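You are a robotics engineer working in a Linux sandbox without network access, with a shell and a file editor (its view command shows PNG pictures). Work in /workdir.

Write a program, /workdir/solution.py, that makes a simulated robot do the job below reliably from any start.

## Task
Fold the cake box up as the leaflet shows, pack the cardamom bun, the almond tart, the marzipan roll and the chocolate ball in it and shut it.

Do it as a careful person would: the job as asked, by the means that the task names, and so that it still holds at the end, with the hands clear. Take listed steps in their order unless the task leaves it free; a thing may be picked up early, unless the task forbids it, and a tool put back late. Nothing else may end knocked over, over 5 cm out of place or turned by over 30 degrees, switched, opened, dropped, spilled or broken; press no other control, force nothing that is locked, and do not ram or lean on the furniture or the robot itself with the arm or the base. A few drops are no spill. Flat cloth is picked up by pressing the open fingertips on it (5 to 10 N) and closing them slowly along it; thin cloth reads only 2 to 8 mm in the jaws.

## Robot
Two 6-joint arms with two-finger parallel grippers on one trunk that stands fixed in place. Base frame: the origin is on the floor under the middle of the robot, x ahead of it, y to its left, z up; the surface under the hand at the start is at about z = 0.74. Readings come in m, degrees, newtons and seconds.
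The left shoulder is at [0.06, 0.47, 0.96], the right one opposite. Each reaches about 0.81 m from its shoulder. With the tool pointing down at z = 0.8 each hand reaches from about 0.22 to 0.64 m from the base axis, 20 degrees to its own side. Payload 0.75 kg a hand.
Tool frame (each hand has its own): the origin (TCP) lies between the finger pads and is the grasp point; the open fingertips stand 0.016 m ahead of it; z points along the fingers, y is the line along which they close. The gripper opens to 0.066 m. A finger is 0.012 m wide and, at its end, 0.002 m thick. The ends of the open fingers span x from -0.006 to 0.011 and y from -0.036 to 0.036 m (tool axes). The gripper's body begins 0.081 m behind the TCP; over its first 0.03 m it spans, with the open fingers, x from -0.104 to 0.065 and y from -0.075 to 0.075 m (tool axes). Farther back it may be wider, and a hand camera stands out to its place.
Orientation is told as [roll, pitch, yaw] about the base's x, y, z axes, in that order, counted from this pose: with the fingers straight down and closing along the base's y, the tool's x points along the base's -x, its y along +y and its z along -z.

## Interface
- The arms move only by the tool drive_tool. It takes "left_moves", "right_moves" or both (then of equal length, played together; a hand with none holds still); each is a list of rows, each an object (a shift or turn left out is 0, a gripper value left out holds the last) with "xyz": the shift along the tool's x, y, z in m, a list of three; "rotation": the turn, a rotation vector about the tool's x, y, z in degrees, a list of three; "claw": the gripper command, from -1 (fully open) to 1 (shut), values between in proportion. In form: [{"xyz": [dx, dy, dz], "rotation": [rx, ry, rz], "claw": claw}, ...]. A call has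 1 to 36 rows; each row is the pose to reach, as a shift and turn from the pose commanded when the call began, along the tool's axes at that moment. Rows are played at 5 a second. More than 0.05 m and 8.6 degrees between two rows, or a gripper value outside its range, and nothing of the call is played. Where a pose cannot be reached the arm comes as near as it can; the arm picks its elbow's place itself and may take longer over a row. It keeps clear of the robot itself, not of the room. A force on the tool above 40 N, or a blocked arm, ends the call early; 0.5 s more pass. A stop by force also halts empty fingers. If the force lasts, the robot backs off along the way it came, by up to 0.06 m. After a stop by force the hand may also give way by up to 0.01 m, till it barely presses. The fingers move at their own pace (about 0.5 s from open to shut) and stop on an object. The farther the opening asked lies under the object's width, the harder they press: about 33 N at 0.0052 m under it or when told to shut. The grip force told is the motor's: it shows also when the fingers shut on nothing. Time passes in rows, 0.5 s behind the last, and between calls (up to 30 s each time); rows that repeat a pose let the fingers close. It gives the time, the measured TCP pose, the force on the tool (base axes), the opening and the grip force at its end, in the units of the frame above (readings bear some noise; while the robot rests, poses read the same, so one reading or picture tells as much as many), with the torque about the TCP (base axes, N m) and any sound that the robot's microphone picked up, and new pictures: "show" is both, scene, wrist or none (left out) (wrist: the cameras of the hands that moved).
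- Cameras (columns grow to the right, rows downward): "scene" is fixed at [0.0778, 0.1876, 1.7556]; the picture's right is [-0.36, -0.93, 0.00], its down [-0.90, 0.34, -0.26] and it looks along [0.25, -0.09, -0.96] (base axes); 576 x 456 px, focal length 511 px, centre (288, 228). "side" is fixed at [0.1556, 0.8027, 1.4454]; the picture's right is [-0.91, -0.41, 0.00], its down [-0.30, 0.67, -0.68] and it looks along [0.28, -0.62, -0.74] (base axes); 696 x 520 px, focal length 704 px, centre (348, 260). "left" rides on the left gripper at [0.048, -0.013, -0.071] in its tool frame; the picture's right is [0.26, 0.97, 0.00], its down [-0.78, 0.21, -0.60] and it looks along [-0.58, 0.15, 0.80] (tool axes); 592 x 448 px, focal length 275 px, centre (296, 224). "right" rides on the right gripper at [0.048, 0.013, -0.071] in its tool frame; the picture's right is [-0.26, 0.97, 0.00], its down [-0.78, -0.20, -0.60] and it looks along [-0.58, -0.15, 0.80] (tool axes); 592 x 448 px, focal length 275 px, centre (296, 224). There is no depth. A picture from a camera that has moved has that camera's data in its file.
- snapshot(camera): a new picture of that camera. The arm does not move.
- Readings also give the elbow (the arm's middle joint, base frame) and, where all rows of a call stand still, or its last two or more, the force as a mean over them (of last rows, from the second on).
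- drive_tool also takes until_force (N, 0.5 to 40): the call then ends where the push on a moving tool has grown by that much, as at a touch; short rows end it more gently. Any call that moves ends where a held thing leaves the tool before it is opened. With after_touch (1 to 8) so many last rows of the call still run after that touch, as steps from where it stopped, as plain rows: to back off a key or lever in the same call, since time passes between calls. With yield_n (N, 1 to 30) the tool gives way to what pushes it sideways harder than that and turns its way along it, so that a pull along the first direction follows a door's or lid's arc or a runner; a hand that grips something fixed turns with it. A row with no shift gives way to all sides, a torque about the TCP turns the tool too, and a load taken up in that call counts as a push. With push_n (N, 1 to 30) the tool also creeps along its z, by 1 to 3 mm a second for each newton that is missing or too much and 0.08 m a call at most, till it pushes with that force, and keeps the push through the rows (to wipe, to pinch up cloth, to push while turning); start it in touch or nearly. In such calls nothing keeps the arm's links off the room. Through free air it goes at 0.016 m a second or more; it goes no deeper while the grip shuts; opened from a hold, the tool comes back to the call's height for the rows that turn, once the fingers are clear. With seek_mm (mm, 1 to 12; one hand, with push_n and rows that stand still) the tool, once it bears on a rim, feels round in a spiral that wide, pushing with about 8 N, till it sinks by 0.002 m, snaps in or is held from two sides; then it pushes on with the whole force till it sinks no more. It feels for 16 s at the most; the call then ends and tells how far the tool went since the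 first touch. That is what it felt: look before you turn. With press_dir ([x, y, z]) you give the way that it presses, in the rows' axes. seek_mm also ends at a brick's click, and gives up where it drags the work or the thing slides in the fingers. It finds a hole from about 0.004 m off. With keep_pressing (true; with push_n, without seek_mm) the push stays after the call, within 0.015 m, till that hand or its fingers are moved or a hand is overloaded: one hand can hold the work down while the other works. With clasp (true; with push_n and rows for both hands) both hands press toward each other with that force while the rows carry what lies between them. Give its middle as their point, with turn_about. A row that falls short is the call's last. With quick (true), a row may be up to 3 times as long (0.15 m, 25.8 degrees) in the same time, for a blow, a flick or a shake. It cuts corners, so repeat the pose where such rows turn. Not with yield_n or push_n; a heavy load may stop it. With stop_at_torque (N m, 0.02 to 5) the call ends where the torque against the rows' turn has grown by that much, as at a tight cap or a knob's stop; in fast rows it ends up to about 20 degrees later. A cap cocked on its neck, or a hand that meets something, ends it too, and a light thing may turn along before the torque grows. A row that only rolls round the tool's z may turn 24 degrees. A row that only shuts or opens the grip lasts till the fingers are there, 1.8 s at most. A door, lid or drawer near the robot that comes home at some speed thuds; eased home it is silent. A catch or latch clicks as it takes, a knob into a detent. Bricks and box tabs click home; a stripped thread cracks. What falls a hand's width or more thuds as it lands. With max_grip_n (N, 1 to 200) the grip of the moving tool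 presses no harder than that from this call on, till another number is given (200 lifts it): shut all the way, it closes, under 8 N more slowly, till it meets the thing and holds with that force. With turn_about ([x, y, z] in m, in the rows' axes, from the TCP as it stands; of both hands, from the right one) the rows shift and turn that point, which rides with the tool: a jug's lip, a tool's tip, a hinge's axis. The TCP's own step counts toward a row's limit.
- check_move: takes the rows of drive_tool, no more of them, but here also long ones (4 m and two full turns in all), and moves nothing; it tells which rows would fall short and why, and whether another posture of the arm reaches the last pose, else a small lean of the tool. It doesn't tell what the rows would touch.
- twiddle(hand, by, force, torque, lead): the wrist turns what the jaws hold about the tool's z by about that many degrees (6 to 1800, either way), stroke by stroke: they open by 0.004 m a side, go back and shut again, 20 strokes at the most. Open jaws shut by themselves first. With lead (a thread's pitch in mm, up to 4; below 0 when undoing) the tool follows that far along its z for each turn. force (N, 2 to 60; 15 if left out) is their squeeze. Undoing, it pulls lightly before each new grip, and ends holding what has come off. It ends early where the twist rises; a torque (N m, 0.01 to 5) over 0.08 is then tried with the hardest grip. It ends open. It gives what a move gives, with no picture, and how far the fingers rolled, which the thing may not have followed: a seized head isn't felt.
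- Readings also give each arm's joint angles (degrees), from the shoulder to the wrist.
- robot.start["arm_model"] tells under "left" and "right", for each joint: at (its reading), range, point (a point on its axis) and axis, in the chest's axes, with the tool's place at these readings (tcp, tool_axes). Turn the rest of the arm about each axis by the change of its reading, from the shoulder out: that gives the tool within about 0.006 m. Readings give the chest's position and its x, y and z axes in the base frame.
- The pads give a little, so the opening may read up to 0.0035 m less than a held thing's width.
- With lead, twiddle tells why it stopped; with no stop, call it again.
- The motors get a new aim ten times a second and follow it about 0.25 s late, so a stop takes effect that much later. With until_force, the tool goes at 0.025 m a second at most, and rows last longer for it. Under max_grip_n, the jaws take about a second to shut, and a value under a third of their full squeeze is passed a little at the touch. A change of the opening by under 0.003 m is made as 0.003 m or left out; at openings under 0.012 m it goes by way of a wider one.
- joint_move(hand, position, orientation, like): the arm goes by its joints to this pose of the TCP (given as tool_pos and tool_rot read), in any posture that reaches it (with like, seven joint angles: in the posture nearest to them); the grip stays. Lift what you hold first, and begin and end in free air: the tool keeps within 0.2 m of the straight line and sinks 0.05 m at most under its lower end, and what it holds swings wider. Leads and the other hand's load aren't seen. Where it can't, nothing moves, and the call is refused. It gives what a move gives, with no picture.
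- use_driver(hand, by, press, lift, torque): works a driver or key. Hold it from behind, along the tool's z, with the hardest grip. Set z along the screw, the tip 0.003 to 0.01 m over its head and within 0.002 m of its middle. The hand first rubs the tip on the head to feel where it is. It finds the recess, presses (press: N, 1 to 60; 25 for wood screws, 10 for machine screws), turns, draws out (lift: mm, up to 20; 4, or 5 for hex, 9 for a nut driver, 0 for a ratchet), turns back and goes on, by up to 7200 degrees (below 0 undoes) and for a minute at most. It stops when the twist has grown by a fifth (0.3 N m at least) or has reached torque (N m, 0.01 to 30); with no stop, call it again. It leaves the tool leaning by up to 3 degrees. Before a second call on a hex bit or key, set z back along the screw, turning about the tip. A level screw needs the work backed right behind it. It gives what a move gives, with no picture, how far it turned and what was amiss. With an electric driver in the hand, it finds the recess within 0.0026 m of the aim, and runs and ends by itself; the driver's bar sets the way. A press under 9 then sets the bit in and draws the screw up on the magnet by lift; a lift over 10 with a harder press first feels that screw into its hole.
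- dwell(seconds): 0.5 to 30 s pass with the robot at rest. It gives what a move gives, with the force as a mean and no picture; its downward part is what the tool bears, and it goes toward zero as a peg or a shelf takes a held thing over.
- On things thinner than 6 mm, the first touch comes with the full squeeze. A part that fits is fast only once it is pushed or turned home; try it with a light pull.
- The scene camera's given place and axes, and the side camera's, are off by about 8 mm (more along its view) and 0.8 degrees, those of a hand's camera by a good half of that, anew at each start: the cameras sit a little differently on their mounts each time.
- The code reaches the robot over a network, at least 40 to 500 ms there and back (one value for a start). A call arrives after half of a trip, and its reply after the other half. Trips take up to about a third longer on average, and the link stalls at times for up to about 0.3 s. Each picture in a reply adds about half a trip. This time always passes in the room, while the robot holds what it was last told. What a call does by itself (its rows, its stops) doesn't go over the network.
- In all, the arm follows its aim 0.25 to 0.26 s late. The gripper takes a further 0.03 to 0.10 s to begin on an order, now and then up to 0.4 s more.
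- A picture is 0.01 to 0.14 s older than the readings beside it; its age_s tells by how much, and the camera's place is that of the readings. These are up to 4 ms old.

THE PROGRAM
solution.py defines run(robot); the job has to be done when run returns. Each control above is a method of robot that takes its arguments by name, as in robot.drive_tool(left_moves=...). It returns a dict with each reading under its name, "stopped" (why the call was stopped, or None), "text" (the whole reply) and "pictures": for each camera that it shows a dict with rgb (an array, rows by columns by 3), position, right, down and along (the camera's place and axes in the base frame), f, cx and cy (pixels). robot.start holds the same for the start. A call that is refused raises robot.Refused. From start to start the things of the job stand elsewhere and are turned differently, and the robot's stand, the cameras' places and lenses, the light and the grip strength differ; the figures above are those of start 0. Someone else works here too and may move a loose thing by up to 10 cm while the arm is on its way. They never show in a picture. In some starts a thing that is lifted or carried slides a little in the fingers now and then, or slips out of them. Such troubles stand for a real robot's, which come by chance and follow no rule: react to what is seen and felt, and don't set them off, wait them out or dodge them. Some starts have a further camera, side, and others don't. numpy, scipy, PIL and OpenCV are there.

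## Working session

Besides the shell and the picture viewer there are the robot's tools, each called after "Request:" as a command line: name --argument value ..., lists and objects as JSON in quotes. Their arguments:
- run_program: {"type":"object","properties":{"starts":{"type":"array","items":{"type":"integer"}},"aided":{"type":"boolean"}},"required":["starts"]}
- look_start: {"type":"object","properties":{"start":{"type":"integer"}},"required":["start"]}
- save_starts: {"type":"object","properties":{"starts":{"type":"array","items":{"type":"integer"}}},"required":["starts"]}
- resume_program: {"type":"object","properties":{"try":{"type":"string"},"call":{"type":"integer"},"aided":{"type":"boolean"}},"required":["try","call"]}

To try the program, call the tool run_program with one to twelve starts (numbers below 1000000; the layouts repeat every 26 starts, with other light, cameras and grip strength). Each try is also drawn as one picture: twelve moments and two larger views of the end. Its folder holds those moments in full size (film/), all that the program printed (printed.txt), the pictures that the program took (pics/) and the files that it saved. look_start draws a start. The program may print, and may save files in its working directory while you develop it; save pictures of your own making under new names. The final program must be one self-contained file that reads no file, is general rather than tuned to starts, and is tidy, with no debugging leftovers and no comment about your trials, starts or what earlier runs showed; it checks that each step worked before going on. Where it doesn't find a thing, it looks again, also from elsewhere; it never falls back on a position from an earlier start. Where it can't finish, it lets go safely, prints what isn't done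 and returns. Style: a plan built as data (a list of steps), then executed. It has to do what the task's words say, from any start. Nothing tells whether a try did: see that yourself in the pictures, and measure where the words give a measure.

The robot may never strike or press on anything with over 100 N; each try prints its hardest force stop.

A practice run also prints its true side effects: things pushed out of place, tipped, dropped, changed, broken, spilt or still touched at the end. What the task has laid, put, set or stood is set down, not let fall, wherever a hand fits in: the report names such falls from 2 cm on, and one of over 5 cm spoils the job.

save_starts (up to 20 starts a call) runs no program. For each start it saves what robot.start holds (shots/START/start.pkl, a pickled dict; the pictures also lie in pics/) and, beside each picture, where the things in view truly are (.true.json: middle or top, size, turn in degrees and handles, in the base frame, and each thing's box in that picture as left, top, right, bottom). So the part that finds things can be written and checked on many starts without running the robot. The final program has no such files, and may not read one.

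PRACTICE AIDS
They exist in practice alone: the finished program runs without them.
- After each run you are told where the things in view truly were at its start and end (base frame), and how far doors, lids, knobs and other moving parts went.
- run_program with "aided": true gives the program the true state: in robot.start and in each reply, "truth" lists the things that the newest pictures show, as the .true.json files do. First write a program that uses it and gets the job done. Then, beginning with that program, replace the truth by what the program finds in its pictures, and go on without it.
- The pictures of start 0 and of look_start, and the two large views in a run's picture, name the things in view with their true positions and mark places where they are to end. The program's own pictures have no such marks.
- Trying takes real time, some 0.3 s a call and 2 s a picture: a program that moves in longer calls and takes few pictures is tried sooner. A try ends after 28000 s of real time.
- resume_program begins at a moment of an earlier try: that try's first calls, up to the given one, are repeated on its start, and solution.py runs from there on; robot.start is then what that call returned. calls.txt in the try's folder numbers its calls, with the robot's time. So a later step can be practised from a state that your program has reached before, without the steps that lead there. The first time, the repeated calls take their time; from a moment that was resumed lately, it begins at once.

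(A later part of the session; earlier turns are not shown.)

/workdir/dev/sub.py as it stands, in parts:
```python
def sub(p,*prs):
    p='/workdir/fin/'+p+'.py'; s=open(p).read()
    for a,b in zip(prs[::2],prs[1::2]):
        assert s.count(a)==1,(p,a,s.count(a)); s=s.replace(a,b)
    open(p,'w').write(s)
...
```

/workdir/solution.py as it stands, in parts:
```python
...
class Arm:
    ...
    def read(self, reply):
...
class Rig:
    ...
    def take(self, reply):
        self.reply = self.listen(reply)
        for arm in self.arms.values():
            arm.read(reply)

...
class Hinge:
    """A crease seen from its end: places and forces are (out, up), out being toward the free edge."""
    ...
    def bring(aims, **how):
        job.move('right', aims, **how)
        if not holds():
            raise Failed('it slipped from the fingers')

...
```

```bash
cd /workdir; cat fin/g_pack.py
```

```text
# ------------------------------------------------------------------------------------- the lid

def on_lid(wall, lid, along, inside=0):
    """The place on the lid so far along it and off its inner face, as seen from the back wall's hinge."""
    return 53.4 * polar(wall) + along * polar(wall + lid) + inside * polar(wall + lid + 90) + (0, 1.5)


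def lid_angles(job):
    return [job.angle(name) for name in ('back wall', 'lid', 'flap')]


def loosen_lid(job, wall, lid):
    job.loose = [{'back wall': wall, 'lid': lid}, {'flap': (30, 96)}]


def back_ears(job):
    return min(job.angle(f'{side} back ear') for side in SIDES)


def flatten_ears(job, spot):
    """Fold the back ears flat to the sides once more: the rising back wall jams under an ear that sticks out."""
    place(job, spot)
    job.park('left')
    job.hold_down('right', (0, -70, 58), 90, 35, 180, 12, JAWS)
    for name, sx in (('left back ear', -1), ('right back ear', 1)):
        if job.angle(name) < 85:
            way = [job.aim((sx * (91.4 - 40 * sin(angle)), 73.3 + 40 * cos(angle), 36), -90, 15, 90, 0)
                   for angle in np.linspace(job.angle(name) - 32, 153, 9)]
            job.travel('left', raised(way[0], 0.04))
            job.loose.append({name: (60, 108)})
            job.move('left', way[:1], hold=1, free=True)
            job.move('left', way, speed=12, hold=10)
            job.move('left', [way[-3], way[-5], raised(way[-5], 0.045)], speed=15)
    job.lift('right')
    job.look(lambda: job.aim((0, 120, 130), 0, 0, 0, JAWS))


def hoist_lid(job):
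    """Pull the lid up by its flap, taut, so that the back wall's crease gives and the lid's stays straight."""
    hinge, (wall, lid, flap) = Hinge(job, 'back wall'), lid_angles(job)

    def holding(wall, lid, flap, claw=0, pull=0, above=0):
        place = on_lid(wall, lid, 143) + (20 + above) * polar(wall + lid + flap)
        return hinge.aim(place, wall + lid + flap - 90, claw, pull * polar(wall + lid + 15))

    loosen_lid(job, (0, 40), (-3, 24))
    job.travel('left', holding(wall, lid, flap, 34, above=70))
    job.move('left', [holding(wall, lid, flap, 34)], speed=15, hold=1, free=True)
    job.move('left', [holding(wall, lid, flap)], hold=5)
    if job.arms['left'].width < 0.6:
        raise Moved('the fingers missed the flap')
    job.move('left', [holding(max(a, wall), 8, np.interp(a, (0, 50), (flap, 45)), pull=min(5, a / 3))
                      for a in (6, 12, 20, 30)], speed=15, hold=2)
    job.move('left', [holding(a, 8, f, pull=5) for a, f in ((42, 45), (52, 43), (62, 40))], speed=15, hold=5)
    job.move('left', [holding(45, 7, 45, pull=2), holding(24, 3, flap), holding(24, 3, flap, 36),
                      holding(24, 3, flap, 36), holding(24, 3, flap, 36, above=50)], speed=15, hold=1)
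    job.expect({'back wall': 22})
    job.survey()


def push_lid_up(job):
    """Push the back wall upright from behind the lid's far end, and let it spring back."""
    hinge, (wall, lid, _) = Hinge(job, 'back wall'), lid_angles(job)
    edge = on_lid(wall, lid, 143)

    def behind(wall, lid, force=0):
        return hinge.aim(on_lid(wall, lid, 127, -4), -50, 0, force * polar(wall + lid + 70))

    loosen_lid(job, (9, 60), (-3, 24))
    job.travel('left', hinge.aim(edge + (45, 30), -50, 0))
    job.move('left', [hinge.aim(edge + (16, -26), -50)], hold=1, free=True)
    job.move('left', [behind(a, lid + 4, 1.5) for a in np.linspace(wall - 3, 65, 5)], speed=20, hold=1)
    job.move('left', [behind(a, 12, 2) for a in (75, 85, 94)], speed=15, hold=15)
    job.move('left', [behind(a, 6) for a in (80, 65, 50, 38)] + [hinge.aim(on_lid(38, 6, 127, -4) + (40, 0), -50)],
             hold=1)
    job.expect({'back wall': 42})
    job.survey()


def raise_lid(job, spot):
    """Break the back wall's crease while the box is empty and the right hand can hold its floor."""
    place(job, spot)
    job.park('left')
    job.hold_down('right', (-35, 20, 3), 90, 22, 90, 18)
    if job.angle('back wall') < 14:
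        hoist_lid(job)
    if job.angle('back wall') >= 14 and job.arms['right'].aim.force.any():
        push_lid_up(job)
    job.lift('right', 0.1)


def on_wall(job, lean, push, down=2):
    """The open left hand astride the lid's hinge: one finger behind the back wall, the other over the lid."""
    return Hinge(job, 'back wall').aim((2.2, 45.5), -lean, JAWS, (-push, -down), JAWS / 2)


def tip_lid_over(job):
    """The left hand stands the back wall up and tips the lid forward, while the right keeps the box in place."""
    hinge, (wall, lid, _) = Hinge(job, 'back wall'), lid_angles(job)

    def stop(y=-82, z=40, push=0):
        return job.aim((0, y, z), 90, 45, 180, JAWS)._replace(force=job.vector(0, push))

    def under_lid(wall, bend, along, force=0, gap=0):
        bend = min(lid, 12) + bend
        push = force * polar(wall + bend + 90) + (0, -1.5 * (force > 1))
        return hinge.aim(on_lid(wall, bend, along, -3.5 - gap), -68, JAWS, push, -JAWS / 2)

    job.travel('right', stop(-112, 90))
    job.glance('right')
    job.move('right', [stop(-92)], hold=1, free=True)
    job.move('right', [stop()], speed=5, hold=1)
    loosen_lid(job, (30, 96), (-3, 96))
    start = under_lid(wall, 0, 75, gap=10)
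    job.travel('left', start._replace(place=start.place + job.vector(0, 0.085, 0.01)))
    job.move('left', [start], speed=20, hold=1, free=True)
    for way, push, speed in (([under_lid(wall + 3, 0, 75, 1), under_lid(68, 4, 70, 1.5)], 0, 10),
                             ([under_lid(80, 7, 64, 2), under_lid(90, 10, 58, 2.5)], 1, 10),
                             ([on_wall(job, 64, 4.5, 1.5)], 3.5, 6), ([on_wall(job, 46, 4.5)], 3.5, 25),
                             ([on_wall(job, 30, 4.5)], 3.5, 25), ([on_wall(job, 30, 0.5)], 0, 25)):
        if not job.rig.move({'left': way, 'right': [stop(push=push)]}, speed, 2.5 if speed > 10 else 5, hold=2):
            raise Failed('the lid sticks')
    job.move('right', [stop(-115, 45), stop(-150, 110)], speed=15)


def lid_rise(job):
    """The lid's slope, as the left hand astride its hinge feels it."""
    inner, outer = (job.local(job.arms['left'].finger(sign)) for sign in (-1, 1))
    return heading((outer[1] - inner[1] - 2.5, inner[2] - 54))


def tucked(job):
    """Whether the flap hangs more steeply than it could outside the front wall."""
    wall, lid, flap = lid_angles(job)
    steepest = heading(on_lid(wall, lid, 143) - (-154.3, 56)) + 180
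    return wall + lid > 161 and wall + lid + flap > steepest + 8


def shut(job, level=176.5):
    wall, lid, _ = lid_angles(job)
    return wall > 83 and wall + lid > level


def gap_shows(job, picture):
    """Whether the dark gap behind the front wall's top is seen, as it is unless the flap hangs over it."""
    grid = np.array([[job.at(x, y, 54.5) for y in range(-78, -53, 2)] for x in range(-40, 61, 10)])
    shades = np.median(np.nan_to_num(sample(picture.image.mean(2), picture.project(grid))), 0)
    return shades.min() < 0.75 * shades.max()


def tuck_flap(job):
    """The right hand's upper finger folds the flap in until its lower one meets the front wall. The left
    hand bears against that and lowers the lid. True if the flap has gone in."""
    hinge, lean = Hinge(job, 'back wall'), 30

    def fingers(place, push=0, above=42, ahead=17.5):
        """The upper fingertip is at a place, so far above and ahead of the lower one."""
        width = np.hypot(ahead, above)
        return hinge.aim(place, heading((ahead, above)), width, (push, 0), width / 2)

    def lower(rise, push, aim):
        nonlocal lean
        for _ in range(4):
            lean = np.clip(lean + 0.9 * (rise - lid_rise(job)), rise - 8, 36)
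            hold = on_wall(job, lean, max(0.5, push - 0.7))
            hold = hold._replace(place=hold.place - shift)
            job.rig.move({'left': [hold], 'right': [aim]}, speed=5, swing=2.5, hold=1)
            if lid_rise(job) < rise + 2:
                return
        raise Failed('the lid does not go down')

    shift, flap = np.zeros(3), job.angle('flap')
    lower(25, 0, fingers((-205, 150)))
    shift = job.vector(0, job.local(job.arms['left'].finger(1))[1] - 78.8) / 1000
    job.box[:2] += 1000 * shift[:2]
    lid = 90 - lid_rise(job)
    hanging = 90 + lid + flap
    touch = on_lid(90, lid, 143) + 27 * polar(hanging) + 2 * polar(hanging - 90)
    job.move('right', [fingers(touch + 16 * polar(hanging - 90))], speed=15, hold=1, free=True)
    job.move('right', [fingers(touch)], speed=8)
    lower(24, 2, fingers((-145, 92), 2))
    for rise, height, ahead in ((24, 90, 17.5), (19, 78, 15.5), (13, 65, 12.5)):
        lower(rise, 4.5, fingers((ahead - 155.5, height), 4.5, min(42, height - 42), ahead))
    lower(12, 0, fingers((-148, 67), 0, 23, 12.5))
    job.move('right', [fingers((-185, 85), 0, 40), fingers((-205, 130))], speed=15, hold=1)
    job.expect({'back wall': 89, 'lid': 91 - lid_rise(job), 'flap': 100})
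    pictures = [job.rig.picture('right'), job.rig.picture('scene')]
    job.box = fit_box(pictures, job.box, [{'lid': (69, 90)}]).state
    if gap_shows(job, pictures[0]):
        return True
    job.expect({'flap': min(flap, 65)})
    job.box = fit_box(pictures, job.box, [{'lid': (69, 90), 'flap': (20, 68)}]).state
    return False


def press_lid(job):
    """Press the lid's front edge home, take the left hand away and let the creases settle."""
    def over(z, down=0):
        return job.aim((0, -52, z), 90, 45, 90, 0)._replace(force=-down * UP)

    job.travel('right', over(115))
    job.move('right', [over(85), over(55, 8)], speed=6, hold=5)
    away = raised(job.arms['left'].aim, 0)
    if away.place[2] < TABLE + 0.1:
        job.ease('left', [away._replace(place=away.place + job.vector(0, y, z))
                          for y, z in ((0.015, 0.004), (0.08, 0.12))], speed=20, hold=1)
    job.rig.dwell(15)
    job.ease('right', [over(58), over(100), job.aim((0, -120, 170), 90, 45, 90)], speed=8, hold=1)
    job.rig.dwell(5)


def shut_lid(job, spot):
    """Tuck the flap in, press the lid home and look along it from behind, where a raised edge shows."""
    if tucked(job):
        job.park('left')
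    else:
        place(job, spot)
        tip_lid_over(job)
        if not any(tuck_flap(job) for _ in range(3)):
            raise Failed('the flap does not go in')
    press_lid(job)
    job.expect({'back wall': 88, 'lid': 92, 'flap': 88})
    job.loose = [{'back wall': (30, 93), 'lid': (30, 99)}]
    job.look(lambda: job.aim((0, 120, 150), -90, 45, 0, JAWS))


# ------------------------------------------------------------------------------------ the cakes

FOOT = TABLE + 0.004


def overlook(job, place, height):
    """A picture from the right hand's camera, held straight over a place."""
    for lean, spin in product((20, 28, 36), (150, 180, 120)):
        axes = leaning(spin - 90, lean, spin + 180)
        aim = Aim(place + height * UP + axes @ (TIP - mount('right', np.zeros(6))[0]), axes, JAWS)
        if job.arms['right'].reaches(aim):
            job.travel('right', aim)
            return job.rig.picture('right')
    raise Unreachable('the right hand cannot look there')


def locate_cake(job, cake):
    """Look for a cake over the tray, then wherever the scene camera suggests, then all round."""
    if job.tray is None:
        job.park('right')
        scene = job.rig.picture('scene')
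        seen = [find_cake(scene, each, np.array([0.42, -0.22, FOOT]), 220) for each in CAKES.values()]
        job.tray = np.median([sighting.place for sighting in seen], 0)
    places = [job.tray, job.at(0, -110, 4), job.at(0, -20, 4), job.tray + [0.09, 0, 0], job.tray - [0.09, 0, 0],
              job.tray - [0, 0.12, 0]]
    for place in places:
        with suppress(Unreachable):
            seen = find_cake(overlook(job, place, 0.27), cake, place, 170)
            if seen.match > 0.38:
                return seen
    raise Failed('it is nowhere to be seen')


def in_box(job, place):
    x, y, _ = job.local(place)
    return abs(x) < 78 and abs(y) < 60


def grasp(cake, foot, lean, spin):
    """The Aim at which the pads lie on both sides of a cake's widest part."""
    ahead = (cake.girth - 6) * np.tan(np.radians(lean))
    return Aim(foot + np.r_[ahead * polar(spin - 90), 6] / 1000, leaning(spin - 90, lean, spin))


def in_slot(job, cake, lean):
    return grasp(cake, job.at(*cake.slot[:2], 3.5), lean, cake.slot[2] + job.box[2])


def slot_lean(job, cake):
    """The least lean at which the right hand reaches a cake's slot, or None."""
    aims = {lean: in_slot(job, cake, lean) for lean in range(20, 36, 3)}
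    return next((lean for lean, aim in aims.items() if job.arms['right'].reaches(aim, raised(aim, 0.075))), None)


def level(job, start, end):
    """A straight way for the right hand, on which its wrist turns evenly."""
    way = job.rig.arc('right', start, end)
    return [aim._replace(place=on, claw=None) for aim, on in zip(way, ramp(start.place, end.place, len(way)))]


def reach_for(job, cake, seen, lean, gate):
    """Hold the open hand over a cake, turned and leaning so that it can take it and bring it to the gate."""
    arm, (length, width) = job.arms['right'], 2 * half_sizes(cake)
    spins = seen.yaw + np.array([90, 270]) if length > width else np.arange(0, 360, 15)
    takes = [(less, grasp(cake, seen.place, lean - less, spin)) for less, spin in product((0, 7, 14), spins)]
    takes = sorted((pair for pair in takes if arm.reaches(pair[1])),
                   key=lambda pair: pair[0] + np.abs(arm.joints(pair[1]) - arm.joints(gate))[3:].sum())
    for _, take in takes[:12]:
        take = take._replace(claw=max(40, width + 10))
        with suppress(Unreachable):
            job.travel('right', raised(take, 0.045))
            job.rig.rehearse('right', [take, raised(take, 0.043), *level(job, raised(take, 0.043), gate)])
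            return take
    raise Failed('it lies out of reach')


def true_up(job, name, seen, take):
    """Check from just above that a cake and the box are where they were, and centre the jaws on the cake."""
    at_rest = np.linalg.norm(seen.place - job.sighted.get(name, 0)) < 0.004
    job.sighted[name] = seen.place
    close_up = find_cake(job.rig.picture('right'), CAKES[name], seen.place, 24)
    along, aside, _ = (close_up.place - seen.place) @ take.axes
    if close_up.match > 0.3 and abs(aside) < 0.006 and abs(along) < 0.012:
        take = take._replace(place=take.place + 0.5 * aside * take.axes[:, 1])
    elif not at_rest:
        raise Failed('it has been moved')
    job.make_sure()
    return take


def transfer(job, cake, take, gate, put):
    """Carry a cake low over the table to the gate and over the front wall; put it back if the way is barred."""
    arm, width, gape = job.arms['right'], 2 * half_sizes(cake)[1], take.claw

    def holds():
        return 0.6 * width < arm.width < width + 4

    def bring(aims, **how):
        job.move('right', aims, **how)
        if not holds():
            raise Failed('it slipped from the fingers')

    def set_down(aim):
        job.move('right', [raised(aim, 0.015)], speed=12, hold=1, free=True)
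        job.move('right', [aim], speed=5, hold=1)
        job.move('right', [aim._replace(claw=gape)], hold=3)
        back = aim._replace(place=aim.place - 0.02 * aim.axes[:, 2])
        job.move('right', [back, raised(back, 0.085)], speed=15, hold=1, grip=200)

    job.move('right', [raised(take, 0.022)], speed=12, hold=1, free=True)
    job.move('right', [take], speed=7, hold=1, free=True)
    take = take._replace(claw=None)
    bring([take._replace(claw=0)], hold=9, grip=3)
    try:
        bring([raised(take, 0.043)], speed=12)
        bring(level(job, arm.aim, gate), speed=25)
        bring([raised(gate, 0.029), raised(put, 0.072)], speed=22, hold=1, free=True)
    except Failed:
        if holds():
            job.move('right', level(job, arm.aim, raised(take, arm.aim.place[2] - take.place[2])), speed=22)
            set_down(take)
        raise
    set_down(put)


def pack(job, name, spot):
    """Take a cake gently from the tray, set it down in its slot and see that it is there."""
    cake = CAKES[name]
    place(job, spot)
    if not all(slot_lean(job, CAKES[each]) for each in CAKES.keys() - job.packed):
        carry(job, clear_pose(job, spot))
    job.park('left')
    seen = locate_cake(job, cake)
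    if not in_box(job, seen.place):
        lean = slot_lean(job, cake) or 36
        put = in_slot(job, cake, lean)
        gate = put._replace(place=put.place + job.vector(0, -135 - cake.slot[1], 43) / 1000)
        transfer(job, cake, true_up(job, name, seen, reach_for(job, cake, seen, lean, gate)), gate, put)
        seen = find_cake(job.rig.picture('right'), cake, job.at(*cake.slot[:2], 3), 45)
    if seen.match > 0.25 and in_box(job, seen.place):
        job.packed.add(name)


# ------------------------------------------------------------------------------------- the plan

SIDE_RIGHT = Spot((370, 180, 2), (285, 140, -12), (390, 240, 16), [(150, 0)])
LID_EDGES = Spot((372, 150, 5), (338, 125, 0), (398, 205, 12))
SIDE_LEFT = Spot((418, 210, 0), (402, 186, -10), (440, 250, 5))
EARS_LEFT = Spot((390, 220, 0), (362, 181, -7), (420, 250, 7))
EARS_RIGHT = Spot((360, 220, 0), (311, 181, -7), (385, 245, 7), [(155, -60), (155, 60)])
WEDGING = Spot((360, 215, 0), (335, 121, -7), (385, 237, 7), [(0, -200)])
PACKING = Spot((335, 110, -5), (311, 91, -10), (354, 128, 0))
FILLED = Spot((335, 110, -5), (303, 80, -15), (362, 135, 5))

# act(job, *details) is tried until done(job) holds. If it never does, the job goes on only if enough(job) holds.
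Step = namedtuple('Step', 'what act details done enough tries', defaults=(None, 4))


def stays(name, least):
    return lambda job: job.angle(name) >= least


def crease(name, goal, least, spot, most=None):
    return Step(f'fold the {name} up', bend, (name, goal, spot, most), stays(name, goal), stays(name, least), 3)


def ear(side, end, goal, spot):
    name = f'{side} {end} ear'
    return Step(f'turn the {name} in', turn_in_ear, (side, end, goal, spot), stays(name, goal), stays(name, 55), 2)


def packing(name):
    return Step(f'pack the {name}', pack, (name, FILLED), lambda job: name in job.packed, tries=7)


PLAN = [
    Step('find the blank', calibrate, (), lambda job: job.room is not None),
    crease('right side', 58, 50, SIDE_RIGHT),
    crease('right wing', 88, 80, LID_EDGES),
    crease('flap', 53, 40, LID_EDGES, most=98),
    crease('left side', 58, 50, SIDE_LEFT),
    crease('left wing', 88, 80, SIDE_LEFT),
    crease('inner wall', 7, 6, SIDE_LEFT),
    crease('left side', 86, 78, EARS_LEFT),
    ear('left', 'back', 66, EARS_LEFT),
    ear('left', 'front', 76, EARS_LEFT),
    crease('right side', 86, 78, EARS_RIGHT),
    ear('right', 'back', 66, EARS_RIGHT),
    ear('right', 'front', 76, EARS_RIGHT),
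    Step('lift the front wall', wedge_front, (WEDGING,), stays('front wall', 25)),
    Step('roll the inner wall over and click it home', lock_front, (PACKING,), locked, rolled),
    Step('set the back ears square', flatten_ears, (PACKING,), lambda job: back_ears(job) >= 83,
         lambda job: back_ears(job) >= 70, 2),
    Step('raise the back wall and lid', raise_lid, (PACKING,), stays('back wall', 33), stays('back wall', 20)),
    *map(packing, CAKES),
    Step('shut the lid', shut_lid, (FILLED,), shut, partial(shut, level=173))]


def carry_out(job, step):
    """Try a step until it is done; tells why it isn't, or None."""
    def holds(check):
        return check and not job.loose and check(job)

    trouble = 'it did not stay'
    for _ in range(step.tries):
        if holds(step.done):
            return None
        try:
            step.act(job, *step.details)
        except Failed as failure:
            trouble = str(failure)
            job.let_go()
            with suppress(Failed):
                job.survey()
    return None if holds(step.done) or holds(step.enough) else trouble


def run(robot):
    job = Job(robot)
    for i, step in enumerate(PLAN):
        trouble = carry_out(job, step)
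        if trouble:
            print(f'Could not {step.what}: {trouble}.')
            print('Not done:', '; '.join(left.what for left in PLAN[i:]))
            break
    else:
        print('The box is folded, packed and shut.')
    with suppress(Failed):
        job.park('left', 'right')
```

```bash
cd /workdir; cat fin/c_arm.py; sed -n 155,200p fin/e_job.py; sed -n 60,120p fin/f_fold.py
```

```text
# ------------------------------------------------------------------------------ moving the arms

# Where the fingertips are to be. place is that of the point lying offset mm along the tool's y
# from the middle between them; claw is the opening to ask for (mm); force is to act on the world.
Aim = namedtuple('Aim', 'place axes claw force offset', defaults=(None, np.zeros(3), 0))
Drive = namedtuple('Drive', 'aim q lag command')


def raised(aim, height):
    return aim._replace(place=aim.place + height * UP, force=np.zeros(3))


def between(start, end, share):
    """A pose on the straight way between two."""
    return (start[0] + (end[0] - start[0]) * share, start[1] @ turn(turn_of(start[1].T @ end[1]) * share))


def steps_between(start, end, shift, swing):
    far, wide = np.linalg.norm(end[0] - start[0]), np.linalg.norm(turn_of(start[1].T @ end[1]))
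    return max(1, int(np.ceil(max(far / shift, wide / swing) - 1e-6)))


class Arm:
    """One arm. Its joints are soft and stick, so each command leads the aim by what they will lack."""

    def __init__(self, hand, reply):
        self.hand, self.calibration, self.sliding, self.q = hand, np.zeros(18), np.zeros(6), None
        self.read(reply)
        self.restart()

    def read(self, reply):
        def reading(name):
            return np.array(reply[f'{self.hand}_{name}'], float)

        rough = np.radians(reading('joint angles')[[0, 1, 3, 4, 5, 6]]) * JOINT_SIGN[self.hand]
        axes = Rotation.from_euler('xyz', reading('tool_rot'), degrees=True).as_matrix() @ DOWNWARD
        q = inverse(self.hand, reading('tool_pos'), axes, rough)
        if q is None or np.abs(q - rough).max() > 0.004:
            q = rough
        if self.q is not None:
            self.sliding = np.clip(self.sliding + (q - self.q) / np.radians(0.12), -1, 1)
        self.q, self.force, self.torque = q, reading('ft_force'), reading('ft_torque')
        self.width, self.squeeze = 1000 * float(reading('width')), float(reading('finger_force'))

    def restart(self):
        """Aim at where the arm is, as the robot itself does after a stop."""
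        self.bias = np.zeros(6)
        self.drive = Drive(Aim(*self.tips()), self.q, np.zeros(6), forward(self.hand, self.q))

    def calibrate(self, calibration):
        self.calibration = calibration
        self.drive = self.drive._replace(aim=Aim(*self.tips(self.drive.q)))

    @property
    def aim(self):
        return self.drive.aim._replace(claw=None)

    def tips(self, q=None):
        """The true place of the middle between the fingertips, and the tool's axes."""
        q = self.q if q is None else q
        place, axes = forward(self.hand, q + joint_errors(self.calibration, q))
        return place + axes @ TIP, axes

    def finger(self, sign):
        place, axes = self.tips()
        return place + axes[:, 1] * sign * self.width / 2000

    def borne(self):
        """The force with which the hand bears down, less the joints' friction."""
        lever = jacobian(self.q)[:3, 1]
        return (lever @ self.force + 2 * self.sliding[1] + 0.9 * self.sliding[2]) / lever[2]

    def joints(self, aim, near=None):
        place = aim.place - aim.axes @ (TIP + [0, aim.offset / 1000, 0])
        q = inverse(self.hand, place, aim.axes, near)
        if q is not None:
            q = q - joint_errors(self.calibration, q)
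        if q is None or (q < JOINT_LOW).any() or (q > JOINT_HIGH).any():
            raise Unreachable(f'the {self.hand} hand does not reach {np.round(aim.place, 2)}')
        return q

    def reaches(self, *aims):
        """Whether the arm gets to these aims with its wrist well bent."""
        try:
            return all(self.joints(aim)[4] > 0.25 for aim in aims)
        except Unreachable:
            return False

    def plan(self, aims, speed, swing):
        """One Drive for each row on the way through these aims."""
        drives = [self.drive]
        for aim in aims:
            last = drives[-1].aim
            start = (last.place + last.axes[:, 1] * (aim.offset - last.offset) / 1000, last.axes)
            for share in ramp(0, 1, steps_between(start, aim, speed / 1000, swing)):
                force = last.force + (np.array(aim.force, float) - last.force) * share
                drives.append(self.follow(drives[-1], Aim(*between(start, aim, share), aim.claw, force, aim.offset)))
        return drives[1:]

    def follow(self, last, aim):
        q = self.joints(aim, last.q)
        lag = np.clip(last.lag + 4 * (q - last.q), -DEAD_BAND, DEAD_BAND)
        lever = aim.axes @ (TIP + [0, aim.offset / 1000, 0])
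        give = jacobian(q).T @ np.r_[aim.force, np.cross(lever, aim.force)] / STIFFNESS
        loaded = np.array([1, np.clip(1 + aim.force[2] / 28, 0.55, 1), 1, 1, 1, 1])
        command = np.clip(q + lag * loaded - self.bias + give, JOINT_LOW, JOINT_HIGH)
        return Drive(aim, q, lag, forward(self.hand, command))


class Rig:
    """Both arms and the cameras."""

    def __init__(self, robot):
        self.robot, self.reply, self.clicks, self.scene_pose = robot, robot.start, 0, None
        self.arms = {hand: Arm(hand, robot.start) for hand in SHOULDER}
        self.gains = {camera: white_balance(data['rgb']) for camera, data in robot.start['pictures'].items()}

    def listen(self, reply):
        self.clicks += sum(line.count('click') for line in reply['text'].split('\n') if line.startswith('heard'))
        return reply

    def take(self, reply):
        self.reply = self.listen(reply)
        for arm in self.arms.values():
            arm.read(reply)

    def dwell(self, seconds):
        self.take(self.robot.dwell(seconds=seconds))

    def picture(self, camera):
        data = self.robot.snapshot(camera=camera)['pictures'][camera]
        picture = Picture(camera, data, self.gains[camera], self.arms[camera].q if camera in self.arms else None)
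        if camera in self.arms:
            picture.place, picture.axes = camera_pose(camera, self.arms[camera].calibration, picture.q)
        elif self.scene_pose:
            picture.place, picture.axes = self.scene_pose
        return picture

    def move(self, ways, speed=25, swing=5, hold=0, free=False, grip=None):
        """Take hands through lists of aims, at so many mm and degrees a row; False if a force stopped them.

        hold repeats the last row, grip limits the squeeze from now on, and in free air the arms
        learn from where they come to rest. A stop slackens both arms, so a holding hand bears on again.
        """
        plans = {hand: self.arms[hand].plan(aims, speed, swing) for hand, aims in ways.items()}
        count = max(len(plan) for plan in plans.values()) + hold
        rows = [{hand: plan[min(i, len(plan) - 1)] for hand, plan in plans.items()} for i in range(count)]
        before = {hand: self.arms[hand].drive.q for hand in ways}
        for _ in range(count + 3):
            rows = rows[self.play(rows, {} if grip is None else {'max_grip_n': grip}):]
            stopped = self.reply['stopped']
            for hand, arm in self.arms.items():
                if stopped and hand not in ways and arm.aim.force.any():
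                    self.play([{hand: arm.follow(arm.drive, arm.aim)}] * 3, {})
            if stopped and 'held' not in stopped:
                for hand in ways:
                    self.arms[hand].restart()
                return False
            if not rows:
                break
        for hand in ways if free else ():
            arm = self.arms[hand]
            arm.bias += 0.4 * (np.abs(arm.drive.q - before[hand]) > DEAD_BAND) * (arm.q - arm.drive.q)
        return True

    def prepare(self, rows):
        """As many of the rows as fit into one call, checked by the robot, and the row that each move is from."""
        start = {hand: self.arms[hand].drive.command for hand in rows[0]}
        last, moves, source = start, {f'{hand}_moves': [] for hand in start}, []
        for i, row in enumerate(rows):
            parts = max(steps_between(last[hand], drive.command, 0.049, 8.4) for hand, drive in row.items())
            if i and (len(source) + parts > 36 or any(steps_between(start[hand], drive.command, 9, 150) > 1
                                                      for hand, drive in row.items())):
                break
            for hand, drive in row.items():
                origin, axes = start[hand]
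                claw = {} if drive.aim.claw is None else {'claw': float(np.clip(1 - 2 * drive.aim.claw / JAWS, -1, 1))}
                for share in ramp(0, 1, parts):
                    place, turned = between(last[hand], drive.command, share)
                    moves[f'{hand}_moves'].append({'xyz': (axes.T @ (place - origin)).tolist(),
                                                   'rotation': turn_of(axes.T @ turned).tolist(), **claw})
            last, source = {hand: drive.command for hand, drive in row.items()}, source + [i] * parts
        if 'short' in self.listen(self.robot.check_move(**moves))['text']:
            raise Unreachable(f'the {" or ".join(start)} hand would fall short')
        return moves, source

    def rehearse(self, hand, aims):
        """Raise Unreachable if a hand could not go through these aims; nothing moves."""
        self.prepare([{hand: drive} for drive in self.arms[hand].plan(aims, 45, 8)])

    def play(self, rows, options):
        """Play as many of the rows as fit into one call, and tell how many are done."""
        moves, source = self.prepare(rows)
        self.take(self.robot.drive_tool(**moves, **options))
        stopped, short = self.reply['stopped'], re.search(r'out of reach.*?row (\d+)', self.reply['text'])
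        end = re.search(r'row (\d+)', stopped) if stopped else short
        done = source[min(int(end[1]), len(source)) - 1] if end else source[-1]
        for hand, arm in self.arms.items():
            arm.drive = rows[done].get(hand, arm.drive)
            if stopped:
                arm.drive = arm.drive._replace(command=forward(hand, arm.q))
            elif short and hand in rows[done]:
                lag = arm.drive.lag
                arm.drive = Drive(Aim(*arm.tips()), arm.q, lag, forward(hand, arm.q + lag - arm.bias))
        if short and not stopped:
            raise Unreachable(f'the {" or ".join(rows[0])} hand fell short')
        return done if stopped else done + 1

    def arc(self, hand, start, end):
        """Aims on the way from one aim to another on which the joints turn evenly."""
        arm = self.arms[hand]
        first, last = arm.joints(start, arm.drive.q), arm.joints(end)
        count = int(np.abs(last - first).max() / 0.08) + 1
        return [Aim(*arm.tips(first + (last - first) * share), end.claw) for share in ramp(0, 1, count)]


class Bearing:
    """One hand bears on the work with a steady force while it goes through rows; pose makes a row an Aim."""

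    def __init__(self, rig, hand, force, pose):
        self.rig, self.arm, self.force, self.pose = rig, rig.arms[hand], force, pose
        self.asked, self.pull = 0.7 * force, np.zeros(3)

    def aims(self, rows):
        return [self.pose(row)._replace(force=self.pull - self.asked * UP) for row in rows]

    def trim(self, moved, gain=0.45):
        """Ask for more or less force after a move; tells how much was lacking."""
        if not moved:
            self.asked *= 0.75
            return self.force
        lack = min(self.force - self.arm.borne(), 1.5 * (32 - np.linalg.norm(self.arm.force)))
        self.asked = np.clip(self.asked + np.clip(lack * gain, -6, 6), 3, 50)
        return lack

    def go(self, rows, chunk=3, hold=0, gain=0.45, speed=40, grip=None):
        """Play rows a few at a time and trim the force in between."""
        for i in range(0, len(rows), chunk):
            way, last = {self.arm.hand: self.aims(rows[i:i + chunk])}, i + chunk >= len(rows)
            lack = self.trim(self.rig.move(way, speed, 8.01, hold * last, grip=grip), gain)
        return lack

    def build(self, row, done=bool):
        for gain in (0.9, 0.8, 0.6, 0.5, 0.5):
            if -3 < self.go([row], hold=1, gain=gain) < 3 or done():
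                break

# Each crease's middle, the heading toward its panel's free edge, and how far that is.
HINGES = {'right side': ((91.4, 0), 0, 53.5), 'left side': ((-91.4, 0), 180, 53.5),
          'right wing': ((86.3, 200), 0, 46.1), 'left wing': ((-86.3, 200), 180, 46.1),
          'flap': ((0, 273), 90, 45.3), 'inner wall': ((0, -136.4), -90, 51.6),
          'front wall': ((0, -76.5), -90, 61), 'back wall': ((0, 76.6), 90, 196)}


class Hinge:
    """A crease seen from its end: places and forces are (out, up), out being toward the free edge."""

    def __init__(self, job, name, shift=(0, 0), spin=None, slant=False):
        middle, self.outward, self.length = HINGES[name]
        self.job, self.name, self.middle, self.slant = job, name, np.add(middle, shift), slant
        self.spin = self.outward % 180 if spin is None else spin
        self.outer = 1 if cos(self.outward - self.spin) > 0 else -1

    def aim(self, place, lean, claw=None, force=(0, 0), finger=0):
        """The fingers lean outward; finger is how far outward of their middle the placed point lies."""
        out = polar(self.outward)
        aim = self.job.aim((*self.middle + out * place[0], place[1]), self.outward, lean, self.spin, claw)
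        axes = aim.axes @ turn([0, self.slant * self.outer * max(-7, lean / 4), 0])
        return Aim(aim.place, axes, claw, self.job.vector(*out * force[0], force[1]), self.outer * finger)

    def view(self):
        aim = self.aim((-85, 120), 22, JAWS)
        return aim._replace(place=aim.place + self.job.vector(0, 0.06 * ('wing' in self.name)))


# Fingertip places and tool directions (toward, lean, spin) from which each hand looks at the flat blank.
CALIBRATION_VIEWS = {
    'left': [((30, 150, 130), 0, 0, 0), ((40, 60, 110), -90, 30, 30), ((40, -60, 100), -60, 20, 90),
             ((0, 60, 110), 180, 25, 90), ((-40, 120, 130), 180, 15, 170), ((20, 200, 130), 90, 15, 140)],
    'right': [((40, -150, 130), 90, 20, 90), ((40, -60, 100), 70, 40, 130), ((0, -70, 110), 110, 35, 180),
              ((0, -100, 90), 90, 35, 60), ((-20, -170, 110), 90, 5, 170), ((-30, -160, 120), 120, 20, 0)]}


def calibrate(job):
    """Find the flat blank and use it as a target to learn where hands and cameras truly are."""
    job.rig.scene_pose = None
    job.find()
    state, before, pictures = job.box.copy(), job.rig.picture('scene'), []
    for hand, views in CALIBRATION_VIEWS.items():
        job.box[:3] = np.clip(state[:3], (330, 100, -10), (400, 200 if hand == 'left' else 150, 10))
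        for view in views:
            with suppress(Unreachable):
def lever_up(job, hinge, most=None):
    """Bend a panel that is off the table further: catch its edge on the outer finger and lean, to most at most."""
    arm, length, rest, top = job.arms['left'], hinge.length, job.angle(hinge.name), 45
    setback = min(22, 61 - length * cos(rest), 0.6 * rest)
    bearing = seat(job, hinge, 20, setback)
    least = 0 if most is None else setback * cos(top) + length * cos(most - top) - 3
    bearing.go([(0, w, least) for w in ramp(JAWS, setback + length * cos(rest), 3)], hold=6, grip=6)
    edge = np.sqrt(length ** 2 - min(length, abs(arm.width - setback + 1)) ** 2)

    def width(lean):
        return setback * cos(lean) + np.sqrt(max(4, length ** 2 - (edge + setback * sin(lean)) ** 2))

    for start, end in zip(np.linspace(0, top, 7), ramp(0, top, 6)):
        excess = arm.width - width(start)
        bearing.go([(lean, max(3, width(lean) + excess), None) for lean in ramp(start, end, 3)])
    bearing.go([(top, arm.width, None)], hold=5)
    unseat(job, hinge, bearing)


def fold_over(job, hinge, angle):
    """Fold a standing panel far over toward the inner finger, so that it springs back to upright."""
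    setback, top = min(42, 60 - hinge.length * cos(job.angle(hinge.name))), 42
    bearing = seat(job, hinge, 18, setback)
    if 'side' in hinge.name:
        job.loose += [{hinge.name.replace('side', f'{end} ear'): (-45, 10)} for end in ('front', 'back')]
    width = (setback - 1) * sin(angle) / sin(angle - top)
    bearing.go([(lean, JAWS, None) for lean in ramp(0, top, 10)], chunk=2)
    bearing.go([(top, w, w) for w in ramp(JAWS, width, 12)], hold=3, grip=20)
    job.rig.dwell(6)
    bearing.asked *= 0.8
    bearing.go([(top, w, w) for w in ramp(width, JAWS, 6)], chunk=30, grip=200)
    unseat(job, hinge, bearing)


def bend(job, name, goal, spot, most=None):
    """Work a crease until it stays at goal by itself."""
    hinge, folds = Hinge(job, name), 0
    for stroke in range(16):
        if job.angle(name) >= goal or folds == 3:
            return
        place(job, spot)
        if job.angle(name) < 7:
            pinch_up(job, hinge, (9, 8, 11)[stroke % 3])
        elif job.angle(name) < 58:
            lever_up(job, hinge, most)
        else:
            fold_over(job, hinge, max(140, goal + 67) + 3 * folds)
            folds += 1


def swing_ear(job, side, end):
    """One fingertip stands on the floor while the other swings an ear far round toward it."""
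    sx, sy, name = (1 if side == 'right' else -1), (1 if end == 'back' else -1), f'{side} {end} ear'
    start, bulge = max(0, job.angle(name)), max(0, 50 * cos(job.angle(f'{side} side')))

    def along(angle):
        return np.array([-sx * sin(angle), sy * cos(angle)])

    pin, angles = 44 * along(160), np.linspace(start, 155, 15)
    reaches = [np.interp(a, (start, 160), (28, 44)) * along(a) + (3 + max(0, bulge * cos(a)) / 2) * along(a - 90) - pin
               for a in angles]
```

```bash
cd /workdir; grep -n "CAKES\b" -A8 fin/d_find.py | head -40; grep -n "def half_sizes" -A6 fin/*.py; cat dev/sub.py
```

```text
145:CAKES = {
146-    'cardamom bun': Cake([('orange', [(24, 24, 1), (27, 27, 7), (27, 27, 12), (24, 24, 19), (15, 15, 25)])],
147-                         1, 11, (22, 32, 151)),
148-    'almond tart': Cake([('golden', [(24, 16, 0), (31.5, 22.5, 21)]), ('white', [(27.5, 18.5, 23)])],
149-                        1, 16, (-22, -15, 174)),
150-    'marzipan roll': Cake([('chocolate', [(34, 6, 1), (34, 13, 11), (34, 7, 22)]),
151-                           ('green', [(18, 6, 1), (18, 13, 11), (18, 7, 22)])], 0.2, 11, (50, -14, 155)),
152-    'chocolate ball': Cake([('cocoa', [(10, 10, 2), (16, 16, 8), (17.5, 17.5, 14), (15, 15, 22), (8, 8, 28)])],
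153-                           1, 14, (-46, 38, 205))}
fin/d_find.py:157:def half_sizes(cake):
fin/d_find.py-158-    return np.max(cake.layers[0][1], 0)[:2]
fin/d_find.py-159-
fin/d_find.py-160-
fin/d_find.py-161-def draw_cake(cake, yaw, eye, cell, size):
fin/d_find.py-162-    """A top view of a cake's layers (1, 2) and of a band round them (-1), from an eye so many mm from its foot."""
fin/d_find.py-163-    circle = polar(np.arange(0, 360, 15)).T
def sub(p,*prs):
    p='/workdir/fin/'+p+'.py'; s=open(p).read()
    for a,b in zip(prs[::2],prs[1::2]):
        assert s.count(a)==1,(p,a,s.count(a)); s=s.replace(a,b)
    open(p,'w').write(s)
def cut(p,a,b,new):
    p='/workdir/fin/'+p+'.py'; s=open(p).read(); i=s.index(a); j=s.index(b,i) if b else len(s); open(p,'w').write(s[:i]+new+s[j:])
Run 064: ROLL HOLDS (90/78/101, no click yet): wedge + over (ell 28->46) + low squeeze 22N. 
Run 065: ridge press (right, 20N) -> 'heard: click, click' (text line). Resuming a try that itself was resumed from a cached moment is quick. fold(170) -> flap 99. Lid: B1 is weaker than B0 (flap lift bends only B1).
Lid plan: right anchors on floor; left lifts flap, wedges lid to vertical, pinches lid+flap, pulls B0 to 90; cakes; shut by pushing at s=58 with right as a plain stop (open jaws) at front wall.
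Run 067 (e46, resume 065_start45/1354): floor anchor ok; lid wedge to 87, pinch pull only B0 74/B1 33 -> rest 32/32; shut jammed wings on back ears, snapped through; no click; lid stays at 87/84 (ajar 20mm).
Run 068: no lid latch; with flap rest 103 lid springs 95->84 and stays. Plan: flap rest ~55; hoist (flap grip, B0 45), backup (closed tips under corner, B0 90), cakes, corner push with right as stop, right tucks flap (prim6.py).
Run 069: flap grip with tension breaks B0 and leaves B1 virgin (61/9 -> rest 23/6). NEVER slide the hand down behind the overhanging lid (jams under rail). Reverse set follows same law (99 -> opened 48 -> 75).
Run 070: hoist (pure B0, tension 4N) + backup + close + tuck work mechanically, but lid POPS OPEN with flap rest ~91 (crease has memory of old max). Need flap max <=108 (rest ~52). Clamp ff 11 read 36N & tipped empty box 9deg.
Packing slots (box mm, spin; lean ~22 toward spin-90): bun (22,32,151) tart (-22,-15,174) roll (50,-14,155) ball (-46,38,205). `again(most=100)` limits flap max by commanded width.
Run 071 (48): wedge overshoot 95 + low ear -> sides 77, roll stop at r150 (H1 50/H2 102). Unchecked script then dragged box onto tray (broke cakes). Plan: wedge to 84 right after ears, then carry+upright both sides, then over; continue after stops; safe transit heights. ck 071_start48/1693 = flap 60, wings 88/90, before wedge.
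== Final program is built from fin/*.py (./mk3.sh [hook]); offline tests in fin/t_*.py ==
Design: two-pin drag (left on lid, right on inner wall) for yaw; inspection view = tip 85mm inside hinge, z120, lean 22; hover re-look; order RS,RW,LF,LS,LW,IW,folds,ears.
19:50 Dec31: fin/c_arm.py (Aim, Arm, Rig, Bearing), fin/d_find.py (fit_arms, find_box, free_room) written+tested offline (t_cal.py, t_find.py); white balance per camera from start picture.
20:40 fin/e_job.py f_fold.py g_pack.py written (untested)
19:50 mk3.sh 'CODE' appends fin/hook.py (RESUME='run/n', FIRST, LAST, SETUP(job), UNTIL); fin/t_dry.py = offline dry run. Start 104+k = layout k.
```

```bash
cd /workdir; diff -rq fin fin_085; cat dev/x8.py; ls; ls runs 2>/dev/null | tail -3
```

```text
def experiment(job):
    S = [(1.0, 16), (1.6, 16), (2.2, 16), (3, 16), (3, 9)]
    for name in CAKES:
        take = over_cake(job, name); log('T', P.truth.get(name))
        for rep in range(4 if 'bun' in name else 2):
            for L, hold in S:
                t = P.t; job.move('right', [take._replace(claw=0)], hold=hold, grip=L); dt = P.t - t; a = rd(job); job.rig.dwell(1.2)
                log('X', name.split()[1], L, hold, '%.1f' % (dt - .2 * hold), a, rd(job))
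                job.move('right', [take], hold=3)
        leave(job, take)
    job.packed.add('x')
PLAN[1:] = [Step('x', experiment, (), lambda job: 'x' in job.packed, tries=1)]
__pycache__
dev
dry2.py
fin
fin_082
fin_083
fin_084
fin_085
geo.py
lg.sh
lg2.sh
lg3.sh
lgs.sh
lid.sh
mk.sh
mk2.sh
mk3.sh
pics
rect.py
runs
shots
solution.py
start0
v
087_start190
087_start196
087_start213
```

```bash
cd /workdir; ls runs | grep 087; for r in runs/087_*; do echo $r; grep "X bun" $r/printed.txt | head -10 | cut -c1-100; done | head -70
```

```text
087_start158
087_start182
087_start185
087_start190
087_start196
087_start213
runs/087_start158
runs/087_start182
runs/087_start185
runs/087_start190
runs/087_start196
runs/087_start213
```

```bash
cd /workdir; for c in tart roll ball; do for L in "1.0 16" "1.6 16" "2.2 16"; do echo "$c $L: $(grep -h "X $c $L" runs/087_*/printed.txt | awk '{print $NF}' | tr '\n' ' ')"; done; done; head -5 runs/087_start213/printed.txt
```

```text
tart 1.0 16: 
tart 1.6 16: 
tart 2.2 16: 
roll 1.0 16: 
roll 1.6 16: 
roll 2.2 16: 
ball 1.0 16: 
ball 1.6 16: 
ball 2.2 16: 
The box is folded, packed and shut.
```

```bash
cd /workdir; ls runs/087_start213; grep -n "def log" -A6 fin/hook.py
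```

```text
366.ck
49.ck
calls.txt
film
film.png
log.txt
pics
printed.txt
solution.py
8:def log(*a): print(*a, file=LOG, flush=True)
9-def r0(v): return ' '.join('%.0f' % x for x in np.ravel(v))
10-def r1(v): return ' '.join('%.1f' % x for x in np.ravel(v))
11-def tname(n): return 'cake box ' + {'flap': 'lid flap', 'right wing': 'right lid wing', 'left wing': 'left lid wing'}.get(n, n)
12-def short(n): return ''.join(w[0] for w in n.split())
13-class Halt(BaseException): pass
14-class Proxy:
```

```bash
cd /workdir; for c in bun tart roll ball; do for L in "1.0 16" "1.6 16"; do echo "$c $L: $(grep -h "X $c $L" runs/087_*/log.txt | awk '{print $NF}' | tr '\n' ' ')"; done; done; grep -h "X bun" runs/087_start213/log.txt | head -6
```

```text
bun 1.0 16: 51.5/0.9 49.0/0.7 47.9/1.5 48.6/1.6 44.9/3.6 51.0/0.4 44.7/3.1 44.1/3.2 49.4/1.4 50.9/0.8 46.8/2.9 47.3/2.4 50.6/1.1 48.0/2.0 45.4/3.6 50.6/0.9 50.4/1.7 44.6/3.2 43.2/3.3 42.1/3.2 50.4/0.8 43.7/2.8 49.0/0.9 45.0/2.7 
bun 1.6 16: 44.6/4.3 47.5/1.8 48.3/2.0 44.3/3.6 45.2/3.4 45.2/2.9 44.7/3.5 47.6/1.2 45.1/4.3 47.0/2.4 45.6/3.7 46.6/3.4 50.2/1.3 45.8/3.4 44.8/3.9 44.5/4.3 47.2/2.0 46.1/2.4 42.5/4.3 44.6/1.8 43.2/3.8 43.8/3.6 44.8/2.3 45.0/2.9 
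tart 1.0 16: 38.4/1.3 35.0/3.3 38.6/1.8 35.4/2.2 39.6/0.9 40.1/1.2 37.1/3.1 42.6/0.9 39.2/0.8 34.2/1.7 39.7/0.5 44.6/0.2 
tart 1.6 16: 35.3/3.4 37.2/1.8 33.9/3.9 36.0/1.5 38.9/1.8 36.7/2.9 41.3/1.1 40.3/1.1 36.7/1.5 33.1/4.1 35.4/4.2 37.0/1.3 
roll 1.0 16: 20.7/3.4 23.0/0.8 20.6/3.3 19.7/3.2 22.8/1.9 23.8/0.8 24.0/0.7 22.7/2.0 22.3/1.5 24.1/0.8 22.4/1.6 30.4/0.6 
roll 1.6 16: 21.7/1.2 20.3/4.7 22.3/2.0 19.7/4.3 21.4/4.4 22.8/1.9 21.4/4.2 22.4/1.5 22.3/1.4 21.6/1.5 22.7/1.0 19.4/3.9 
ball 1.0 16: 30.6/1.4 30.0/1.3 32.2/0.4 28.4/3.1 32.4/1.2 32.2/1.9 28.8/3.4 32.3/0.7 32.0/0.7 29.5/2.1 27.8/3.6 30.2/1.3 
ball 1.6 16: 27.6/3.2 26.4/3.5 27.8/4.3 27.3/4.3 29.3/3.4 28.8/4.1 28.5/4.4 28.8/2.8 28.4/3.9 28.1/3.1 27.2/4.0 26.9/3.6 
X bun 1.0 16 0.9 50.4/1.0 50.4/0.8
X bun 1.6 16 1.8 43.2/3.7 43.2/3.8
X bun 2.2 16 2.5 44.6/3.4 44.6/3.2
X bun 3 16 1.8 45.8/2.0 45.8/1.6
X bun 3 9 2.5 43.4/3.9 43.4/4.0
X bun 1.0 16 2.2 46.2/0.0 43.7/2.8
```

```bash
cd /workdir; python3 - <<'E'
exec(open('/workdir/dev/sub.py').read())
sub('f_fold',"hinge, folds = Hinge(job, name), 0","hinge, folds = Hinge(job, name, slant=name == 'right wing'), 0")
sub('g_pack',"bring([take._replace(claw=0)], hold=9, grip=3)","bring([take._replace(claw=0)], hold=16, grip=1.6)")
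E
./mk3.sh; awk 'length>120' solution.py | wc -l; (python3 fin/t_dry.py 368 185 4 | tail -3) & (python3 fin/t_dry.py 400 150 -8 | tail -3); wait
```

```text
0
--- NEAR ['q2'] right [0.291 0.156 0.764] [ 63.  68.  35.  24.  59. -56.]
--- NEAR ['q4'] right [0.329 0.042 0.832] [ 50.  40. 108. 130.  44. -64.]
dry 1711 s 1383 calls /tmp/tmp3q07vym0
--- NEAR ['q2'] right [0.291 0.156 0.764] [ 63.  68.  35.  24.  59. -56.]
--- NEAR ['q4'] right [0.329 0.042 0.832] [ 50.  40. 108. 130.  44. -64.]
dry 1759 s 1427 calls /tmp/tmp5o9xdibr
```

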